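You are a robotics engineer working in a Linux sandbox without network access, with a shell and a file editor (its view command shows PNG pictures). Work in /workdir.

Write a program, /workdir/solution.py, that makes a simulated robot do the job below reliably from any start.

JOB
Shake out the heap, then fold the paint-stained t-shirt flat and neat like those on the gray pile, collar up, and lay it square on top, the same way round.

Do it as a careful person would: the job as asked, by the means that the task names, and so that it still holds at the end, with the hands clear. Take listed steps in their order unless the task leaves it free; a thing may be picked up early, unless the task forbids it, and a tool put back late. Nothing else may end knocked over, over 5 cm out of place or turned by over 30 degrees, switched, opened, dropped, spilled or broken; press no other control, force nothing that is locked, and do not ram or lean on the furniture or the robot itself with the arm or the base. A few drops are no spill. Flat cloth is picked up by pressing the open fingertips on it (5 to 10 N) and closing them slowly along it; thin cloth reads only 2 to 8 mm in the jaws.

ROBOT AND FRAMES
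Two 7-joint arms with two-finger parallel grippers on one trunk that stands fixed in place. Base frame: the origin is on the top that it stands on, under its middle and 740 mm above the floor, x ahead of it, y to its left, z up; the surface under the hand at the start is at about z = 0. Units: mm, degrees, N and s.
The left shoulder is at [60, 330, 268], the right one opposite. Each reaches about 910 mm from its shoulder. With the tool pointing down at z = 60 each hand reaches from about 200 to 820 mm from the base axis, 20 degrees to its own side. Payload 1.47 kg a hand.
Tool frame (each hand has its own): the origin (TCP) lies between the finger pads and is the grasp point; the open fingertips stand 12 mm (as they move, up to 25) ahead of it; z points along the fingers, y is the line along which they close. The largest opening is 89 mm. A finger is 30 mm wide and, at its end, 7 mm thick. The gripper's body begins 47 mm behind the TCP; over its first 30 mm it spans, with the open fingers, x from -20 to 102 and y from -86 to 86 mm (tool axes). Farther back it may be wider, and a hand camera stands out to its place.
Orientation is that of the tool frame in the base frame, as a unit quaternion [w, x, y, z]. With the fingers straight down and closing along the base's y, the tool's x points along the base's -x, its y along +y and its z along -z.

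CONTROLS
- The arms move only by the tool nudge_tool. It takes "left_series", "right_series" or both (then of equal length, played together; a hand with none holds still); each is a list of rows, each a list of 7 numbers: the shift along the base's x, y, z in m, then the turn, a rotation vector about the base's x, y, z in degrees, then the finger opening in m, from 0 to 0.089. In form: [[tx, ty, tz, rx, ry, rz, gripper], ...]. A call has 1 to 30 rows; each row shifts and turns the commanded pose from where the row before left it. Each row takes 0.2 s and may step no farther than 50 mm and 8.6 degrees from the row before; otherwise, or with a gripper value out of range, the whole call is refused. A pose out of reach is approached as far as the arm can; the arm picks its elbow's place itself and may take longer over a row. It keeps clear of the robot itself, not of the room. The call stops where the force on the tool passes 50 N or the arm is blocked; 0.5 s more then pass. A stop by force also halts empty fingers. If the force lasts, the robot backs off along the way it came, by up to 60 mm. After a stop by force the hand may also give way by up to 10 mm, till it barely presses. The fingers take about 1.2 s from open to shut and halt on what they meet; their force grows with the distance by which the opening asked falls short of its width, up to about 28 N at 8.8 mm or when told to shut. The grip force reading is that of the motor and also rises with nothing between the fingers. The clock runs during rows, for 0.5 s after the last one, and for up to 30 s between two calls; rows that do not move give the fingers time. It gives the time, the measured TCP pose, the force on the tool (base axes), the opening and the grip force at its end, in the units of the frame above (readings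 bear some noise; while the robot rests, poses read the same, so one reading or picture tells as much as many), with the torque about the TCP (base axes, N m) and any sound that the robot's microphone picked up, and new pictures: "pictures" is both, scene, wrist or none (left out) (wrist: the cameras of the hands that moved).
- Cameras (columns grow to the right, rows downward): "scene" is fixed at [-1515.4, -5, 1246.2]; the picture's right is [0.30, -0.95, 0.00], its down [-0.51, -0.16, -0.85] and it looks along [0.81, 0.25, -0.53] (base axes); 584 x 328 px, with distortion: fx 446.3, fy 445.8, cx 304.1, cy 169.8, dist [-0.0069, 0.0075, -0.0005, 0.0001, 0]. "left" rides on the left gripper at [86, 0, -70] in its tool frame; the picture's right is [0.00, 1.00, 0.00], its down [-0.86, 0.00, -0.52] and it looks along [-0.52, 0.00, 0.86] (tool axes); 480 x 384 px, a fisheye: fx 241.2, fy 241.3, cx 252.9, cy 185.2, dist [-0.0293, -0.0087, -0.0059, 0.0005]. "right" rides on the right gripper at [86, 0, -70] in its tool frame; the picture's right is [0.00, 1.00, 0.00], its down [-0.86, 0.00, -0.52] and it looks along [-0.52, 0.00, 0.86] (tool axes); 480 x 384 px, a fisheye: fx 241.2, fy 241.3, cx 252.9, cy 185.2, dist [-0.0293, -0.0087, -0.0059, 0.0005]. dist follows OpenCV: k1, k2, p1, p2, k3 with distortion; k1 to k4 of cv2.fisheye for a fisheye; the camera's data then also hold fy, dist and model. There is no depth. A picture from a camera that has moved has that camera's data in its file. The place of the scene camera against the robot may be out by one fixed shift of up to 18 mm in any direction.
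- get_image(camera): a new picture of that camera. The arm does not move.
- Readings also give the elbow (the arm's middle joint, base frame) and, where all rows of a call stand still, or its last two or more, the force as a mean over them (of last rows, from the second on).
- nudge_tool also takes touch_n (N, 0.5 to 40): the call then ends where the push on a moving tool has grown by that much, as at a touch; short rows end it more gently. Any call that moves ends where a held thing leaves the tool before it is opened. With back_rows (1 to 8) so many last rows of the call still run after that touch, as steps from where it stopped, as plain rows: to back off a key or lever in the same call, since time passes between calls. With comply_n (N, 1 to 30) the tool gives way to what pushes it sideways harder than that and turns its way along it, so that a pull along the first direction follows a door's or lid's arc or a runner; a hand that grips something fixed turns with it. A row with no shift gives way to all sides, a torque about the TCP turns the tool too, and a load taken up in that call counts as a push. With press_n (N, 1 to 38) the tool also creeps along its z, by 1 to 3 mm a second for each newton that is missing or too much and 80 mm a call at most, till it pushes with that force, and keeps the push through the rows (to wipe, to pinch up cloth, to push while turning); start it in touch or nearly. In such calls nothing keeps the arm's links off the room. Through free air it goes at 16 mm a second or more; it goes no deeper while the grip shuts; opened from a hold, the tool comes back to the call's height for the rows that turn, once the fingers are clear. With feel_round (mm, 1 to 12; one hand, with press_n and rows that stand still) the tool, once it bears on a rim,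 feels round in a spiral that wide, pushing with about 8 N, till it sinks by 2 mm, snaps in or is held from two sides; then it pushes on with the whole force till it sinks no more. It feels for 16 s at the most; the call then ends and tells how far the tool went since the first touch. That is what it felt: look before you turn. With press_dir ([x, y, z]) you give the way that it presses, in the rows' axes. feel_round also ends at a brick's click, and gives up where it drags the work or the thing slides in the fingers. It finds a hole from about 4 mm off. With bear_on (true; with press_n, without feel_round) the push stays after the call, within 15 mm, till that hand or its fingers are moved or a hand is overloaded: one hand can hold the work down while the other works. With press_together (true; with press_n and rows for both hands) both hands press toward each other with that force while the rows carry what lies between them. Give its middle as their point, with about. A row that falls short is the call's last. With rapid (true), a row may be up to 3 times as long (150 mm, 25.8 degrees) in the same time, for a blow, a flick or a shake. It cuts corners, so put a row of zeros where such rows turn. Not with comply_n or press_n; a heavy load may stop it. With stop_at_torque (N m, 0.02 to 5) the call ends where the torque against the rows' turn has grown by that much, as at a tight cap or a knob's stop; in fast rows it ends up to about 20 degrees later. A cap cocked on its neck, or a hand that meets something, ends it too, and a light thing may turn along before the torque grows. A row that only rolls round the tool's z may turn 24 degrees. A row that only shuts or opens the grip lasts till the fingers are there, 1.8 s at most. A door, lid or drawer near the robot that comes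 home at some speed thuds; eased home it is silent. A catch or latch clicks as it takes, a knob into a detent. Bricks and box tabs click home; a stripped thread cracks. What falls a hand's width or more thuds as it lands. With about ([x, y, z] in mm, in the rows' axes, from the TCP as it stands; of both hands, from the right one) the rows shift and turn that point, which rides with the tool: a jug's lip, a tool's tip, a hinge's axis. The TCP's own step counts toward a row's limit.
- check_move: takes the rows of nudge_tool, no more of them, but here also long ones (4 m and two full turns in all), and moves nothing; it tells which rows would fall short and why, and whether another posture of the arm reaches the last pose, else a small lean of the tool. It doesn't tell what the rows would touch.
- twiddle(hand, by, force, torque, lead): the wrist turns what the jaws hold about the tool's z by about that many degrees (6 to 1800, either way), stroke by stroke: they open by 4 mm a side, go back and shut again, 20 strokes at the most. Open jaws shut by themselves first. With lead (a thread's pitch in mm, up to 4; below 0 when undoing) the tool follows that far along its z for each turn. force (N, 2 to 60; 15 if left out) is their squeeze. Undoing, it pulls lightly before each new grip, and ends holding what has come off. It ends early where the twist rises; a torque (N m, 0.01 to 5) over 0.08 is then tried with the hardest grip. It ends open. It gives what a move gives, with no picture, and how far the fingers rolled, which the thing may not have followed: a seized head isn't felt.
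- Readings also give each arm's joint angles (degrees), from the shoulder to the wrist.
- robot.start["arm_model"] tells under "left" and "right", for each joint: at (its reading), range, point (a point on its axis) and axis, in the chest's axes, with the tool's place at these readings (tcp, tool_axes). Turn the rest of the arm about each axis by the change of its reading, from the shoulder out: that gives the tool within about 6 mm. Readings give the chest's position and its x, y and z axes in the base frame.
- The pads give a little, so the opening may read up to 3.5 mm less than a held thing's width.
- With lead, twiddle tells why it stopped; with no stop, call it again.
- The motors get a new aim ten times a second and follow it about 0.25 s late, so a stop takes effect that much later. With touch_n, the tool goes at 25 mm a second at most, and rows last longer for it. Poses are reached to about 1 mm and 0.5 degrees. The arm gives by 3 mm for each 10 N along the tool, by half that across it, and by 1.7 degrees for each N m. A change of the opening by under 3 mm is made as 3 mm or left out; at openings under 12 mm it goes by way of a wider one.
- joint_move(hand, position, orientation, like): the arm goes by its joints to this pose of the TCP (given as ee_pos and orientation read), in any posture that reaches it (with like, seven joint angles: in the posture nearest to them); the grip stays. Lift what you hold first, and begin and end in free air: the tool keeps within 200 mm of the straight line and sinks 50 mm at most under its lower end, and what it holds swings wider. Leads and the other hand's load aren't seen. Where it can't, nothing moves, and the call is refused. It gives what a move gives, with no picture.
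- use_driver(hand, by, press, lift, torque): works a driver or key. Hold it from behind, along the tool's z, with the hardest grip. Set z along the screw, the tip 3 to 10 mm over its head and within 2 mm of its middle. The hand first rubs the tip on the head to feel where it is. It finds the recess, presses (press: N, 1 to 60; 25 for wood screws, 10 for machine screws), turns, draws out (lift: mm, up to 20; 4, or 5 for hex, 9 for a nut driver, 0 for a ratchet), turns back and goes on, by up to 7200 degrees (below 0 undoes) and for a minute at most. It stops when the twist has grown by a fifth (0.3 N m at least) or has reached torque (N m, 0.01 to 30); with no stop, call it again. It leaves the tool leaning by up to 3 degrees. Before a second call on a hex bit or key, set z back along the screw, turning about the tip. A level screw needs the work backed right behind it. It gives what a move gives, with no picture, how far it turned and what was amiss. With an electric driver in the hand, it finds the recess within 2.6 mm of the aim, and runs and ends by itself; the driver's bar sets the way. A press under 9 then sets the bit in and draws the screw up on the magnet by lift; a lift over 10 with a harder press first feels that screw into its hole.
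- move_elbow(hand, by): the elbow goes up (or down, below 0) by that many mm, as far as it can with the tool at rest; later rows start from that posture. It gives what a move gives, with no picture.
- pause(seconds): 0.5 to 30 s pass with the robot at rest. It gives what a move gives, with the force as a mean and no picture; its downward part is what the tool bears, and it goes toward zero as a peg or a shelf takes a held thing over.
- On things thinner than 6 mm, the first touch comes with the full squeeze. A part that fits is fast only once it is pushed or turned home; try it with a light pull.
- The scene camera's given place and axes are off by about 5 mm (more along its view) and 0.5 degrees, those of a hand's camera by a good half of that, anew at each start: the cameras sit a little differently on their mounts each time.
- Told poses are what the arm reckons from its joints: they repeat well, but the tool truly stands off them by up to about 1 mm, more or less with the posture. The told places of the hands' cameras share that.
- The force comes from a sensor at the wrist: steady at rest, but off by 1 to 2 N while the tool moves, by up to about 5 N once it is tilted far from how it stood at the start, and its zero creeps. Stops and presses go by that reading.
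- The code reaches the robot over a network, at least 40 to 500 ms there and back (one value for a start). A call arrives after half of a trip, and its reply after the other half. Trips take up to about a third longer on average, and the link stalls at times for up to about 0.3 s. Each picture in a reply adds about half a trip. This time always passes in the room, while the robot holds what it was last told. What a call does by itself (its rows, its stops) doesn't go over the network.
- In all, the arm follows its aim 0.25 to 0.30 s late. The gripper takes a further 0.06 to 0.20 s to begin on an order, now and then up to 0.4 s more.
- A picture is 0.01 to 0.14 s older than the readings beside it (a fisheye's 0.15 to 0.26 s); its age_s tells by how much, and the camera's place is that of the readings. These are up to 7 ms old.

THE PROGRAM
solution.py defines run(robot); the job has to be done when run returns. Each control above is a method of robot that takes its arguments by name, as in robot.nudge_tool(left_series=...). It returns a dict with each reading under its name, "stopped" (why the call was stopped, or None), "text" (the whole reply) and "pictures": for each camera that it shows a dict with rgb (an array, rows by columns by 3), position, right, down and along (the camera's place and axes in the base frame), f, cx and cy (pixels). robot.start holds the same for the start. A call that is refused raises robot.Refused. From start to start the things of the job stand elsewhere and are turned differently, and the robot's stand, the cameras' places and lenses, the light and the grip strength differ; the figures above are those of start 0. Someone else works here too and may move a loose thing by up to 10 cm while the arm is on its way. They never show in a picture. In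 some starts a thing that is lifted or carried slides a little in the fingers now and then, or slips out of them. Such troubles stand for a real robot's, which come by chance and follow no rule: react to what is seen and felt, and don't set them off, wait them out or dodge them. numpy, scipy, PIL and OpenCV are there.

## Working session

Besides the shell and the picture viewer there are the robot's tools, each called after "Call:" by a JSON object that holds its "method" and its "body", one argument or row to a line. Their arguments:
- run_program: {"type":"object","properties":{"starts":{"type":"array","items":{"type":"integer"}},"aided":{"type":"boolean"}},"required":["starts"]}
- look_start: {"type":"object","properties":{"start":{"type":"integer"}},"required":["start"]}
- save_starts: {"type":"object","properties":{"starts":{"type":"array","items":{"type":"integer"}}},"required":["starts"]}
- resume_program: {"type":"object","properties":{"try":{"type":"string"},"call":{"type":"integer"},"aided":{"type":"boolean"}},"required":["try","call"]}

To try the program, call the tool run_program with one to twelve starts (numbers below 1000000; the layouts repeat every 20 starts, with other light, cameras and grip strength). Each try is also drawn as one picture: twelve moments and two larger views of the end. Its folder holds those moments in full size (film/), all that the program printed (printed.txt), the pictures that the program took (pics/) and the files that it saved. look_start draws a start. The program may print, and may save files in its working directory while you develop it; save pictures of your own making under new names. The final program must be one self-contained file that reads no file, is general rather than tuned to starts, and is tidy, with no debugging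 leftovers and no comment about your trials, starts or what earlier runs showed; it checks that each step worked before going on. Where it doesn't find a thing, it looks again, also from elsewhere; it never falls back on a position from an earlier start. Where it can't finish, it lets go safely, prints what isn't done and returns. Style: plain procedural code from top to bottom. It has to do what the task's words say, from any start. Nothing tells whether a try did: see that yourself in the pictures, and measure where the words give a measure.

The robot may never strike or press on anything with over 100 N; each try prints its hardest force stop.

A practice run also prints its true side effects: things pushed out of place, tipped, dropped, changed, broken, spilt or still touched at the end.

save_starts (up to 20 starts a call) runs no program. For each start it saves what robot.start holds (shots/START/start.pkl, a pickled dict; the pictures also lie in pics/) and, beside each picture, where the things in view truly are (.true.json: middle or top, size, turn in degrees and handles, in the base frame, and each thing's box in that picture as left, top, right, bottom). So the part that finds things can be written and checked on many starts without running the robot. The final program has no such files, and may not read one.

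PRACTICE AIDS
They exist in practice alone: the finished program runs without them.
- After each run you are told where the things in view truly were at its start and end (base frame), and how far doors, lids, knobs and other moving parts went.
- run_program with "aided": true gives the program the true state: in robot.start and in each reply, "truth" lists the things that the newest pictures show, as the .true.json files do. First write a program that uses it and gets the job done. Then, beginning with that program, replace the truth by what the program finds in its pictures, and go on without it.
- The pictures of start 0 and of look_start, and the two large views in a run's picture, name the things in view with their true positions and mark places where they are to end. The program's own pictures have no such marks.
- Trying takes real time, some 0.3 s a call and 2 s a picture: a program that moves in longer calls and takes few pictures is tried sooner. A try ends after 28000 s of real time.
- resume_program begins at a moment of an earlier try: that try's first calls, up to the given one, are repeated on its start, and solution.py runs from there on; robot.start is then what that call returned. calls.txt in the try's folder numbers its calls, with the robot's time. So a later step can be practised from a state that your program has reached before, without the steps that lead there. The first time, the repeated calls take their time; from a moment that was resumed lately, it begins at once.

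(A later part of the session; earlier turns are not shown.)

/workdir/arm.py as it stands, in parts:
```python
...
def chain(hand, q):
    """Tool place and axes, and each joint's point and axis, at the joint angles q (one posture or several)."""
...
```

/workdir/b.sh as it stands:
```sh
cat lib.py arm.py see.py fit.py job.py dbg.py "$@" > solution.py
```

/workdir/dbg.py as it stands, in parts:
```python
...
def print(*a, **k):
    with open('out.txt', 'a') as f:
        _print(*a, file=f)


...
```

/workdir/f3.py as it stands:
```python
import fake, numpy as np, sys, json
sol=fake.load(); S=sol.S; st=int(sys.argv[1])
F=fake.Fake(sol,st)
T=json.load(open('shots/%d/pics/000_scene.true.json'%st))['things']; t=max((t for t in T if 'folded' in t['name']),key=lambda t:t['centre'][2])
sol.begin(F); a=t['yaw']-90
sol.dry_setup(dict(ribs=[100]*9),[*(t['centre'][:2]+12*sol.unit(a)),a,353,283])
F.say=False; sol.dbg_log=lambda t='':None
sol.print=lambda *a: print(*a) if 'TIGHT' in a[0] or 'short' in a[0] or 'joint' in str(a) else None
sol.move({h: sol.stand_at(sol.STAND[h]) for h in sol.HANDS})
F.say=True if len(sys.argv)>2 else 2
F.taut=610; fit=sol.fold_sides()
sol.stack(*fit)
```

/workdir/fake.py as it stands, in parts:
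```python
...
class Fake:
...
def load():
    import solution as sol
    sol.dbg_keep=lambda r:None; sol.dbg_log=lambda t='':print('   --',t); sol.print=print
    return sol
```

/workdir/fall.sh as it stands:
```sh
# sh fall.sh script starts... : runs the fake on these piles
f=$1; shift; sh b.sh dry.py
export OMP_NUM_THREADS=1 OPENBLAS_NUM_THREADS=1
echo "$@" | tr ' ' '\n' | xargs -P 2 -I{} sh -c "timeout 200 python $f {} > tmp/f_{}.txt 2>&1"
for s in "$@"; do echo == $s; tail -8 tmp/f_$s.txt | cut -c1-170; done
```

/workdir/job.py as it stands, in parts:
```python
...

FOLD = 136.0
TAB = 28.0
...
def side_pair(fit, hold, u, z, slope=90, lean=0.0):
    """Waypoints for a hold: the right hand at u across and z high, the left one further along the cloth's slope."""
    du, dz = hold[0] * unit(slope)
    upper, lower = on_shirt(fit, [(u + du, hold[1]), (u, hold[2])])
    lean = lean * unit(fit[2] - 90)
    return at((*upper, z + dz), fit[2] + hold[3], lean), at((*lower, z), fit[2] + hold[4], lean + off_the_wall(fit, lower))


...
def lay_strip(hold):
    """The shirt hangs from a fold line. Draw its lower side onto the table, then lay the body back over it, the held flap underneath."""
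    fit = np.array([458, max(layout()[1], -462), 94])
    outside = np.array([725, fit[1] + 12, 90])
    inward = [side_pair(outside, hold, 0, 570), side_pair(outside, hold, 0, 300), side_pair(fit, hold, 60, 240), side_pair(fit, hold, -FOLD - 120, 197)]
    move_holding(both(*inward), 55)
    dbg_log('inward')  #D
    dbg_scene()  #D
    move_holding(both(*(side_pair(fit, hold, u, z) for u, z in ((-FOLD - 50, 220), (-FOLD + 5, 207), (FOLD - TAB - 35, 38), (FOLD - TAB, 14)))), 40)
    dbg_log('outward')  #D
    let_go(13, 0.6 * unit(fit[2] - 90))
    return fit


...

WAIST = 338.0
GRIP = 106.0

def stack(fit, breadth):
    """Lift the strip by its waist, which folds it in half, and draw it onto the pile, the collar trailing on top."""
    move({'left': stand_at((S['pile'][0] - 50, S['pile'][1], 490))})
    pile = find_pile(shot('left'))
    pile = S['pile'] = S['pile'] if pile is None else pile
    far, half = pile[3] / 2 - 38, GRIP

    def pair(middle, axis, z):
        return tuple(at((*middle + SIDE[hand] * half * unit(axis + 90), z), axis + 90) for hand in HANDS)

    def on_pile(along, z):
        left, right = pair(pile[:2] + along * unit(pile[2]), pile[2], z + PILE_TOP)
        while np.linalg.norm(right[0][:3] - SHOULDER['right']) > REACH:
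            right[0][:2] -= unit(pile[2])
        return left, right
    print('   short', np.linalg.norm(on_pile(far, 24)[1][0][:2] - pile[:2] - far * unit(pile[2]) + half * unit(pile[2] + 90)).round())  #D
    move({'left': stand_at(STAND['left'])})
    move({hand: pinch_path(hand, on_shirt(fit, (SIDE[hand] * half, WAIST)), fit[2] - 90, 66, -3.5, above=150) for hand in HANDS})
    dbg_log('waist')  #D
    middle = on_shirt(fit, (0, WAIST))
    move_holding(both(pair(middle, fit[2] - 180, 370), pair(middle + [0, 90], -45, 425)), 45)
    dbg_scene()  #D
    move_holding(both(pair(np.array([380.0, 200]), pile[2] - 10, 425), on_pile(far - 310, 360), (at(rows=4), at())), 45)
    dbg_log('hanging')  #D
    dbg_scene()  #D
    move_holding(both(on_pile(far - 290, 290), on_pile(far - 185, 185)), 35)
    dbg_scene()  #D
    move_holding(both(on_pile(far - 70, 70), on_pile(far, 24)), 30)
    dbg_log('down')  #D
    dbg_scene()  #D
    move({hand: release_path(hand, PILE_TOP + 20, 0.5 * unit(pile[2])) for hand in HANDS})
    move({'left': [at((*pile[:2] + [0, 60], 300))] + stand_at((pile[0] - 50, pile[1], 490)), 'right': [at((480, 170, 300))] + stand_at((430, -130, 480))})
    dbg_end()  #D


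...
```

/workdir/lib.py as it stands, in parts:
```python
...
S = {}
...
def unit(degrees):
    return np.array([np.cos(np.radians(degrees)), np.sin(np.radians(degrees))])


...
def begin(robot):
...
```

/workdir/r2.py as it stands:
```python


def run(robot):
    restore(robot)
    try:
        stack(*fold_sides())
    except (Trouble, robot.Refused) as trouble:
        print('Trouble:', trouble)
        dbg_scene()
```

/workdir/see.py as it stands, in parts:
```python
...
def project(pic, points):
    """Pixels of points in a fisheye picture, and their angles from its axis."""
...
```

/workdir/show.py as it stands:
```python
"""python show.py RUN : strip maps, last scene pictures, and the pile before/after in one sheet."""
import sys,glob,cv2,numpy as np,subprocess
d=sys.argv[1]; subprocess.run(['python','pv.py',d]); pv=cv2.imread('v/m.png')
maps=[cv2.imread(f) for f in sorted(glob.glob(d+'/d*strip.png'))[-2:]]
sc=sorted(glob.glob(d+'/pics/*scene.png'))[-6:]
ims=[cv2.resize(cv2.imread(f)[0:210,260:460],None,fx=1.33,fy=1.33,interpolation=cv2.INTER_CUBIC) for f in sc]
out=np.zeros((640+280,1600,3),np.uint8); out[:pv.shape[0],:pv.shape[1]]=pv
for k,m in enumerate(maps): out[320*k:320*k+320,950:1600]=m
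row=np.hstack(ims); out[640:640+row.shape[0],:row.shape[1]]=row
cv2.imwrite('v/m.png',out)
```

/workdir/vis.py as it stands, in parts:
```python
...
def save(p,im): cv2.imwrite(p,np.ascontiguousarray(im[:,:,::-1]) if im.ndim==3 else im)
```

View /workdir/v/m.png

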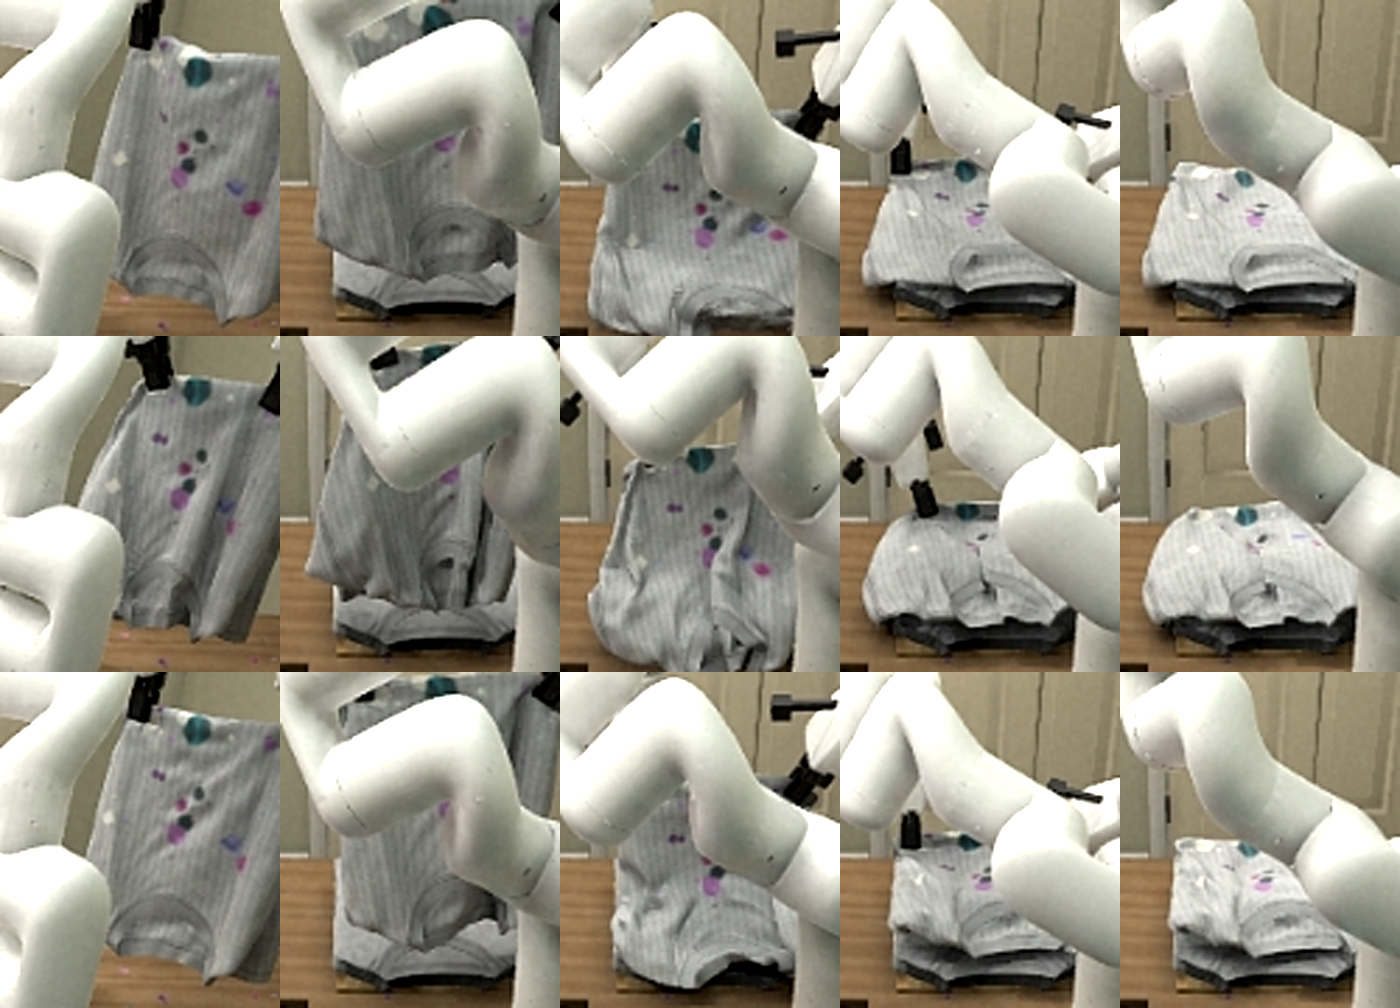

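```bash
cd /workdir && python - <<'E'
s=open('job.py').read()
s=s.replace("FOLD = 136.0","FOLD = 122.0")
s=s.replace("side_pair(fit, hold, 60, 240), side_pair(fit, hold, -FOLD - 120, 197)]","side_pair(fit, hold, 60, 225), side_pair(fit, hold, -FOLD - 122, 183)]")
s=s.replace("((-FOLD - 50, 220), (-FOLD + 5, 207), (FOLD - TAB - 35, 38), (FOLD - TAB, 14))","((-FOLD - 57, 205), (-FOLD - 6, 193), (FOLD - TAB - 33, 36), (FOLD - TAB, 14))")
s=s.replace("WAIST = 338.0\nGRIP = 106.0","WAIST = 320.0")
s=s.replace("pile[3] / 2 - 38, GRIP","pile[3] / 2 - 46, breadth / 2 - 32")
s=s.replace("on_pile(far - 310, 360)","on_pile(far - 325, 370)").replace("on_pile(far - 290, 290), on_pile(far - 185, 185)","on_pile(far - 320, 280), on_pile(far - 210, 170)").replace("on_pile(far - 70, 70)","on_pile(far - 85, 62)")
open('job.py','w').write(s)
E
sh fall.sh f3.py 5 8 | grep -v swivel; sh b.sh state.py r2.py
```

```text
== 5
   short 0.0
== 8
   short 0.0
```

Call:
{"method": "resume_program", "body": {
  "try": "015_start5",
  "call": 91,
  "aided": true
}}

```text
start 5: the program ran to its end; ended at 276 s after 45 calls; force stops 0; side effects: none; picture: runs/022_start5/film.png
truly, at the start (base frame, mm): paint-stained t-shirt middle [230.0, 40.0, 40.0], its own corners (two of the hem, then the upper outer ends) [[134.0, 144.0, 2.0], [233.0, 46.0, 1.0], [115.0, 19.0, 2.0], [208.0, 139.0, 1.0]], the middle of its top edge [344.0, -44.0, 2.0], 13% lying open; folded gray t-shirt middle [425.0, 461.0, 38.0], turned 94.0 degrees; folded gray t-shirt middle [427.0, 464.0, 19.0], turned 92.0 degrees; shirt board middle [423.0, 464.0, 5.0], turned 93.0 degrees
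truly, at the end (base frame, mm): paint-stained t-shirt middle [437.0, 462.0, 66.0], its own corners (two of the hem, then the upper outer ends) [[320.0, 390.0, 51.0], [329.0, 535.0, 57.0], [343.0, 406.0, 85.0], [352.0, 487.0, 60.0]], the middle of its top edge [261.0, 445.0, 50.0], 26% lying open
```

```bash
cd /workdir && grep -v "^gap" runs/022_start5/out.txt | cut -c1-420 && python show.py runs/022_start5
```

```text
   truth #1 [[604, -384, 2], [325, -423, 20], [338, 129, 10], [634, 159, 1], [269, 233, 2]] open 0.77 top 35.0 down
   ribs 101 1033
   flat fit [ 386. -420.  100.] 0.0 stains 0.0 layout [ 412. -430.  101.]
   hem top -4.0 661.0
   swivel right 6 [ 9. 26.] joint j1 -5 err 1.0
side #4 t=197.4 wall=50 | l [399, 225, -1] w=3.8 ff=28 F=[-0.9, -0.5, 9.6] | r [503, -381, -1] w=3.5 ff=28 F=[1.0, 1.1, 6.5]
   truth #10 [[607, -397, 544], [597, -380, 288], [562, 135, 164], [623, 150, 430], [601, 277, 516]] open 0.11 top 639.0 down
laid #11 t=209.9 wall=140 | l [178, 197, 12] w=3.5 ff=28 F=[1.0, -1.6, 5.5] | r [301, -433, 12] w=3.1 ff=28 F=[-0.2, 2.7, 1.2]
   truth #13 [[371, -425, 8], [609, -376, 2], [636, 164, 1], [380, 124, 6], [260, 231, 2]] open 0.73 top 24.0 up
   ribs 102 665
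   flat fit [ 398. -418.  101.] 0.0 stains 1204.0 layout [ 412. -430.  101.]
   hem top -2.0 661.0
side #15 t=224.7 wall=216 | l [399, 227, -1] w=6.3 ff=3 F=[-0.9, -1.4, 10.4] | r [514, -375, -1] w=8.0 ff=5 F=[-1.0, 0.6, 7.7]
   truth #21 [[607, -397, 294], [615, -400, 539], [630, 146, 417], [555, 117, 167], [603, 267, 502]] open 0.11 top 634.0 up
inward #22 t=236.6 wall=311 | l [169, 204, 183] w=3.1 ff=28 F=[0.7, -2.6, -0.3] | r [213, -427, 183] w=3.5 ff=26 F=[-0.5, 2.0, -0.5]
   truth #23 [[390, -421, 2], [228, -441, 101], [238, 110, 5], [480, 100, 1], [173, 228, 69]] open 0.44 top 205.0 down
   swivel right 4 [ 5. 22.] joint j1 -5 err 0.0
outward #25 t=240.8 wall=355 | l [506, 228, 14] w=3.1 ff=28 F=[0.2, -1.5, 0.3] | r [550, -403, 14] w=3.5 ff=26 F=[-1.0, 2.0, 0.5]
   truth #27 [[412, -426, 2], [479, -421, 5], [318, 112, 11], [514, 97, 1], [394, 238, 2]] open 0.48 top 24.0 up
   strip [ 451. -422.   94.] [-128.0, -129.0, -130.0, -128.0, -129.0, -130.0, -129.0, -130.0, -130.0, -129.0, -126.0, -127.0, -125.0, -124.0, -121.0] [120.0, nan, 119.0, 120.0, 119.0, 118.0, 116.0, 119.0, 120.0, 121.0, 119.0, 120.0, 121.0, 122.0, 123.0] [248.0, 249.0, 248.0, 248.0, 248.0, 245.0, 249.0, 250.0, 250.0, 245.0, 247.0, 246.0, 246.0, 244.0] [[-2.0, 2.0, 4.0, 4.0, 4.0], [681.0, 677.0, 674.0, 682.0, 676.0]]
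   short 0.0
waist #33 t=256.2 wall=519 | l [523, -97, -3] w=7.3 ff=18 F=[-0.3, 0.5, 10.8] | r [339, -109, -3] w=7.3 ff=15 F=[-0.1, -1.8, 16.8]
   truth #35 [[383, -67, 116], [499, 40, 117], [372, -41, 195], [459, 15, 193], [410, 8, 102]] open 0.07 top 450.0 up
hanging #36 t=265.1 wall=685 | l [240, 546, 418] w=6.6 ff=17 F=[0.0, -1.0, -0.6] | r [252, 362, 418] w=6.6 ff=14 F=[-0.4, 1.3, -0.3]
   truth #37 [[245, 388, 120], [267, 530, 112], [230, 389, 193], [251, 475, 191], [202, 437, 103]] open 0.07 top 451.0 up
   truth #39 [[246, 382, 44], [263, 534, 50], [226, 394, 59], [250, 479, 58], [227, 451, 2]] open 0.14 top 250.0 up
down #40 t=270.2 wall=751 | l [564, 567, 72] w=6.6 ff=17 F=[-0.6, -1.4, 0.5] | r [576, 383, 72] w=6.6 ff=14 F=[-2.1, 1.7, 2.0]
   truth #41 [[319, 390, 52], [329, 535, 58], [344, 406, 85], [352, 487, 61], [261, 445, 50]] open 0.25 top 107.0 down
done #43 t=276.2 wall=777 | l [390, 466, 490] w=88.9 ff=0 F=[0.4, -0.4, -0.3] | r [430, -130, 480] w=88.5 ff=0 F=[-0.4, 0.6, -0.1]
```

View /workdir/v/m.png

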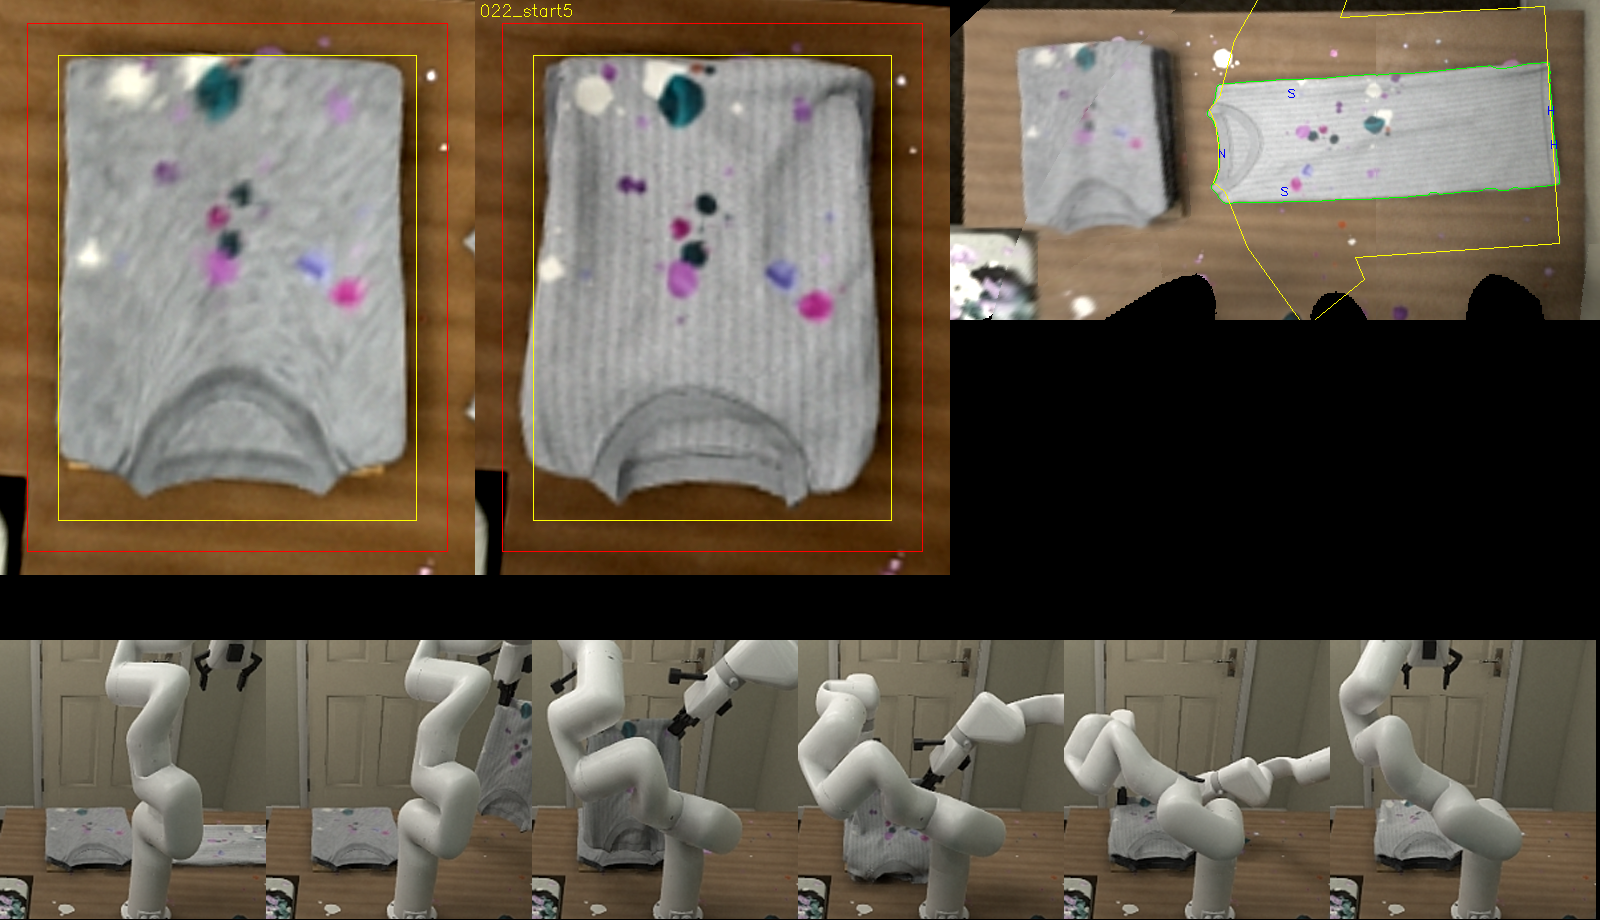

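```bash
cd /workdir && cp job.py old/job_022.py && cp arm.py old/arm_022.py && for s in 0 2 5 10; do echo == $s; grep -v "^gap" runs/014_start$s/out.txt | cut -c1-150 | grep -v "truth\|swivel" | head -60; done
```

```text
== 0
pile [437. 490.  -9. 361. 288.]
pinched #9 t=19.1 wall=356 | l [324, 22, 0] w=8.4 ff=14 F=[-1.2, 5.5, 24.1] | r [500, -350, 620] w=59.2 ff=0 F=[0.1, 0.0, 0.5]
pinched #15 t=42.5 wall=939 | l [400, 330, 480] w=60.0 ff=0 F=[-0.1, 0.1, -0.3] | r [402, 0, 0] w=6.0 ff=13 F=[1.3, -1.6, 7.7]
pinched #21 t=58.9 wall=1381 | l [394, -148, 0] w=4.8 ff=17 F=[0.4, -0.2, 3.8] | r [480, -340, 345] w=4.8 ff=28 F=[-0.1, 0.0, -0.3]
   ribs 0 0
   turn ('left', 0)
pinched #36 t=84.3 wall=1793 | l [396, -154, 0] w=4.8 ff=17 F=[0.9, -1.1, 5.0] | r [330, -370, 150] w=4.8 ff=28 F=[0.0, 0.4, -0.4]
   ribs 153 20
   turn ('left', 0)
pinched #47 t=107.2 wall=2083 | l [468, -170, 0] w=4.3 ff=28 F=[-0.4, 0.3, 5.4] | r [346, -379, 150] w=4.8 ff=28 F=[0.0, 0.0, 0.2]
   ribs 128 86
   held fit [982. 708. 134.] 0.0 0.0
   turn ('right', 0)
pinched #63 t=134.4 wall=2366 | l [208, 111, 150] w=3.6 ff=28 F=[0.7, -0.4, -0.4] | r [434, -124, 0] w=4.0 ff=28 F=[-0.2, 0.9, 5.2]
   ribs 52 184
   turn ('left', 0)
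pinched #78 t=160.8 wall=2797 | l [508, -144, 1] w=4.0 ff=28 F=[-0.8, -0.1, 2.5] | r [346, -379, 150] w=4.0 ff=28 F=[0.0, 0.1, 0.2]
   ribs 88 166
   held fit [ 344. -412.   86.] 676.0 9940.0
   stains held 1452.0
folded #91 t=180.1 wall=2959 | l [306, 120, 18] w=3.6 ff=28 F=[-1.1, -2.4, 0.3] | r [323, -384, 18] w=4.0 ff=27 F=[-0.1, 2.1, 0.5]
   ribs 84 234
   flat fit [ 347. -417.   87.] 1808.0 stains 1748.0
   edge [-117. -128. -136. -143. -125. -188. -208. -219.] exact False face up True
Starting over: the shirt lies too far out
== 2
pile [426. 335.   8. 354. 282.]
pinched #9 t=14.3 wall=123 | l [346, -12, 0] w=7.7 ff=18 F=[-1.6, 0.0, 13.4] | r [500, -350, 620] w=59.6 ff=0 F=[0.4, -0.9, -0.3]
pinched #15 t=39.7 wall=713 | l [400, 330, 480] w=60.5 ff=0 F=[0.3, -0.2, -0.1] | r [444, -46, 0] w=5.9 ff=15 F=[0.4, 0.4, 7.2]
pinched #20 t=65.0 wall=1282 | l [536, -180, 2] w=4.8 ff=8 F=[-0.6, -0.8, 3.6] | r [480, -340, 345] w=4.4 ff=28 F=[0.1, -0.4, -0.4]
   ribs 54 276
   turn ('left', 0)
pinched #35 t=94.4 wall=1728 | l [602, -150, 4] w=4.4 ff=28 F=[-1.1, -0.8, 5.1] | r [330, -370, 150] w=4.4 ff=27 F=[0.3, 0.4, -0.2]
   ribs 74 125
   turn ('left', 0)
pinched #49 t=122.3 wall=2029 | l [550, -114, 1] w=3.5 ff=28 F=[-0.7, -0.7, 3.7] | r [346, -434, 150] w=4.0 ff=28 F=[0.6, 0.0, -0.3]
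   ribs 46 84
   turn ('right', 0)
pinched #64 t=149.7 wall=2310 | l [300, 201, 150] w=3.5 ff=28 F=[0.2, -0.5, -0.1] | r [516, -92, 0] w=4.0 ff=28 F=[0.4, -0.2, 5.8]
   ribs 28 410
   turn ('right', 50)
pinched #81 t=180.4 wall=2815 | l [207, 59, 150] w=3.5 ff=28 F=[0.3, -0.2, -0.3] | r [396, 22, 0] w=4.0 ff=28 F=[0.3, -0.6, 4.4]
   ribs 90 266
   held fit [ 318. -498.   90.] 2736.0 16412.0
   stains held 0.0
folded #97 t=208.5 wall=3051 | l [302, 84, 18] w=3.5 ff=28 F=[0.5, -0.8, 0.0] | r [323, -439, 18] w=4.0 ff=28 F=[-0.2, 0.8, 0.5]
   ribs 91 757
   flat fit [ 311. -511.   90.] 5112.0 stains 0.0
   edge [ -59.  -74.  -86.  -97. -107. -110.  -74. -117.] exact False face up False
   TIGHT right [-51. -24.] [ 430. -270.  480.    0.   12.    0.   60.] [ 507. -484.   -1.   58.    0.    0.    0.]
   TIGHT right [-51. -25.] [ 430. -270.  480.    0.   12.    0.   60.] [ 531. -498.   29.   58.    0.    0.   55.]
   TIGHT right [-51. -43.] [ 497. -422.  239.   39.    4.    0.   57.] [ 531. -498.   29.   58.    0.    0.   55.]
Starting over: an arm has no room
== 5
pile [439. 467.   4. 353. 283.]
pinched #9 t=14.5 wall=145 | l [336, -22, 0] w=7.7 ff=16 F=[-3.1, -2.1, 14.0] | r [500, -350, 620] w=60.5 ff=0 F=[-0.9, 0.1, -0.4]
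pinched #15 t=34.2 wall=621 | l [400, 330, 480] w=59.8 ff=0 F=[0.2, -0.1, 0.1] | r [406, -40, 0] w=6.6 ff=16 F=[0.8, 0.1, 11.0]
pinched #21 t=50.3 wall=1149 | l [440, -124, 0] w=3.5 ff=28 F=[-0.3, 2.4, 12.7] | r [480, -340, 345] w=5.9 ff=14 F=[0.0, 0.0, -0.4]
   ribs 59 95
   turn ('left', 0)
pinched #37 t=84.0 wall=1731 | l [510, -150, 0] w=3.8 ff=11 F=[-1.1, -0.1, 2.8] | r [330, -370, 150] w=5.2 ff=28 F=[-0.3, 0.5, -0.5]
   ribs 90 789
   held fit [ 353. -460.   90.] 3120.0 16848.0
   stains held 948.0
folded #49 t=104.0 wall=1942 | l [315, 79, 18] w=3.5 ff=9 F=[-0.2, -1.0, -0.7] | r [323, -384, 18] w=4.9 ff=28 F=[-0.6, 1.4, 1.2]
   ribs 89 758
   flat fit [ 349. -452.   89.] 3668.0 stains 1732.0
   edge [ -94. -109. -119. -128. -138. -119. -171. -184.] exact False face up True
far side #55 t=113.9 wall=2006 | l [638, 27, 0] w=0.0 ff=12 F=[0.8, -0.8, 3.7] | r [545, -428, -1] w=0.0 ff=23 F=[0.8, -0.5, 5.9]
   ribs 90 752
   flat fit [ 351. -452.   90.] 3724.0 stains 1712.0
far side #59 t=121.9 wall=2063 | l [640, 28, -1] w=0.0 ff=17 F=[1.2, -0.4, 3.9] | r [547, -428, -2] w=0.0 ff=20 F=[1.0, -0.3, 5.5]
   ribs 90 679
   flat fit [ 357. -450.   90.] 3756.0 stains 1708.0
far side #63 t=130.1 wall=2114 | l [639, 33, -3] w=2.1 ff=23 F=[1.0, -0.7, 5.2] | r [552, -423, -3] w=0.0 ff=23 F=[0.8, -0.2, 6.9]
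   ribs 91 509
   flat fit [ 359. -449.   91.] 3616.0 stains 1724.0
Starting over: no hold on the far side
== 10
pile [436. 513.  17. 350. 282.]
pinched #10 t=14.4 wall=161 | l [346, 72, 0] w=10.5 ff=22 F=[-2.5, -3.9, 16.2] | r [500, -350, 620] w=59.5 ff=0 F=[-0.4, 0.5, 0.3]
pinched #16 t=33.7 wall=629 | l [400, 330, 480] w=60.5 ff=0 F=[0.0, 0.1, 0.0] | r [388, -36, 0] w=4.5 ff=24 F=[0.2, -0.9, 4.7]
pinched #21 t=47.5 wall=973 | l [396, -84, 0] w=4.9 ff=16 F=[-0.3, -1.1, 2.5] | r [480, -340, 345] w=3.8 ff=23 F=[-0.2, -0.1, -0.4]
   ribs 46 227
   turn ('left', 0)
pinched #37 t=82.2 wall=1676 | l [584, -124, 2] w=3.5 ff=24 F=[0.0, 0.1, 2.3] | r [330, -370, 150] w=3.8 ff=24 F=[0.1, 0.6, -0.3]
   ribs 96 550
   held fit [ 375. -384.   94.] 1724.0 4668.0
   stains held 1308.0
folded #48 t=102.4 wall=1869 | l [306, 124, 18] w=3.5 ff=24 F=[-0.3, -1.2, 0.2] | r [323, -384, 18] w=3.8 ff=24 F=[0.2, 0.8, 0.3]
   ribs 97 744
   flat fit [ 374. -377.   94.] 7388.0 stains 1840.0
   edge [-129. -134. -140. -145. -113. -162. -171. -176.] exact False face up True
far side #54 t=112.5 wall=1920 | l [622, 125, -1] w=4.5 ff=8 F=[0.1, 0.5, 3.6] | r [567, -337, -1] w=4.5 ff=8 F=[-1.7, 0.2, 6.7]
   held fit [ 406. -412.   96.] 2656.0 layout [ 420. -390.  102.]
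   stains held 0.0
folded #61 t=125.7 wall=2078 | l [315, 80, 18] w=3.1 ff=24 F=[-0.2, -0.2, 0.2] | r [323, -384, 18] w=4.5 ff=7 F=[0.3, 0.0, 0.0]
   ribs 97 1038
   flat fit [ 411. -444.   96.] 7244.0 stains 0.0
   edge [-150. -160. -165. -171. -174. -140. -171. -188.] exact False face up False
Starting over: the shirt lies too far out
pinched #74 t=144.4 wall=2157 | l [634, 118, 0] w=3.8 ff=24 F=[-0.6, -0.9, 2.7] | r [500, -350, 620] w=59.8 ff=0 F=[-0.4, 0.9, 0.3]
pinched #80 t=164.5 wall=2321 | l [400, 330, 480] w=59.8 ff=0 F=[0.2, 0.3, -0.2] | r [486, 12, 0] w=5.9 ff=15 F=[0.7, -0.5, 8.4]
pinched #85 t=178.5 wall=2453 | l [460, -12, 0] w=5.6 ff=18 F=[-0.6, -0.9, 3.8] | r [480, -340, 345] w=4.9 ff=24 F=[0.0, 0.2, -0.3]
   ribs 131 412
   turn ('left', 0)
pinched #100 t=204.5 wall=2890 | l [546, 104, 0] w=3.8 ff=24 F=[-0.2, -1.2, 3.0] | r [330, -370, 150] w=4.9 ff=24 F=[0.1, 0.5, -0.6]
   ribs 1 526
   turn ('right', 50)
pinched #116 t=238.4 wall=3193 | l [300, 271, 150] w=3.5 ff=23 F=[0.0, 0.0, -0.4] | r [594, 176, 4] w=4.5 ff=6 F=[0.5, -0.1, 2.5]
   ribs 98 712
   held fit [ 378. -436.   99.] 3092.0 17720.0
   stains held 1272.0
folded #131 t=262.5 wall=3419 | l [303, 136, 18] w=3.1 ff=24 F=[0.0, -1.6, 0.0] | r [323, -384, 18] w=3.5 ff=24 F=[0.7, 1.7, 0.0]
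   ribs 98 851
   flat fit [ 379. -437.   99.] 7852.0 stains 1168.0
   edge [-124. -125. -125. -128. -128.  -88. -130. -123.] exact False face up True
far side #137 t=272.4 wall=3465 | l [588, 83, -1] w=5.6 ff=8 F=[0.3, 0.2, 2.6] | r [569, -381, -1] w=2.8 ff=11 F=[1.2, -0.8, 4.3]
   held fit [ 417. -396.  101.] 1676.0 layout [ 420. -390.  102.]
   stains held 0.0
folded #145 t=286.8 wall=3614 | l [317, 75, 18] w=3.5 ff=24 F=[-0.2, -0.3, 0.0] | r [320, -390, 18] w=2.8 ff=10 F=[0.4, -0.1, -0.2]
   ribs 102 857
   flat fit [ 415. -395.  101.] 4620.0 stains 0.0
   edge [-164. -167. -169. -170. -140. -129. -165. -164.] exact True face up False
far side #150 t=296.2 wall=3673 | l [608, 131, -1] w=3.8 ff=24 F=[0.5, 0.2, 2.5] | r [603, -334, -1] w=3.1 ff=7 F=[-1.1, 0.3, 5.5]
folded #151 t=300.4 wall=3734 | l [286, 71, 18] w=3.8 ff=24 F=[0.1, 0.0, 0.3] | r [457, -361, 18] w=3.1 ff=7 F=[0.1, 0.4, 0.0]
   strip [-177.   95.   -4.  567.] [[-153.  492.]
 [  71.  535.]]
   pile [437.89855576 514.44360352  16.96614681 348.54675839 281.75555556]
shoulders #159 t=311.9 wall=3814 | l [175, 61, -1] w=21.7 ff=19 F=[-0.1, 1.3, 8.0] | r [388, 144, -1] w=7.3 ff=15 F=[-0.3, 3.2, 11.1]
   OFF #160 t=313.6 wall=3835 | l [312, 138, 584] w=0.0 ff=20 F=[0.1, 0.0, -0.1] | r [485, -5, 584] w=4.9 ff=24 F=[-0.2, 0.0, -1.0]
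['stopped in row 5 (left hand): the held thing left the tool; the commanded pose is now the measured one']
Starting over: stopped in row 5 (left hand): the held thing left the tool; the commanded pose is now the measured one
```

```bash
cd /workdir && sh b.sh && cat > t12.py <<'E'
import glob, json, numpy as np, cv2, vis, solution as sol
def rect(f, box, z):
    p=vis.load(f); A,B=np.meshgrid(np.arange(210,-210,-1.5),np.arange(165,-165,-1.5),indexing='ij')
    P=box[:2]+A[...,None]*sol.unit(box[2])+B[...,None]*sol.unit(box[2]+90)
    u,v,_=sol.project(p,np.dstack([P,np.full_like(A,z)]))
    return cv2.remap(p['rgb'],u.astype(np.float32),v.astype(np.float32),cv2.INTER_CUBIC)
ims=[]; done=set()
for d in sorted(glob.glob('runs/0*'))[::-1]:
    st=int(d.split('start')[-1].split('_')[0])
    if st in done: continue
    T=json.load(open('shots/%d/pics/000_scene.true.json'%(st%20)))['things']; t=max((t for t in T if 'folded' in t['name']),key=lambda t:t['centre'][2])
    box=np.array([*t['centre'][:2],t['yaw']-90]); F=sorted(glob.glob(d+'/pics/*left.png'))
    near=[f for f in F if np.hypot(*(np.array(json.load(open(f[:-4]+'.json'))['position'][:2])-box[:2]))<230 and json.load(open(f[:-4]+'.json'))['position'][2]>450]
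    if not near: continue
    done.add(st); im=np.ascontiguousarray(rect(near[0],box,46)); cv2.putText(im,str(st),(4,16),0,0.55,(255,255,0),1); ims.append(im)
while len(ims)%7: ims.append(ims[0]*0)
vis.save('v/m.png',np.vstack([np.hstack(ims[i:i+7]) for i in range(0,len(ims),7)]))
E
python t12.py; python - <<'E'
import sys; sys.path.insert(0,'/workdir')
import fake, numpy as np
sol=fake.load(); F=fake.Fake(sol,5); sol.begin(F)
from scipy.optimize import minimize
def f(q):
    c,T,P,A=sol.chain('right',q); return -np.linalg.norm(c+25*T[:,2]-P[1])
r=minimize(f,[0,40,0,140,0,-10,0],bounds=sol.S['arms']['right']['range']); print(r.fun,r.x.round()); c,T,P,A=sol.chain('right',r.x); print(P[1],np.linalg.norm(P[5]-P[1]))
E
```

```text
-931.1258991565568 [-0. 40.  0. 23.  0.  3. -0.]
[  59.9 -330.   267.8] 648.8489185368591
```

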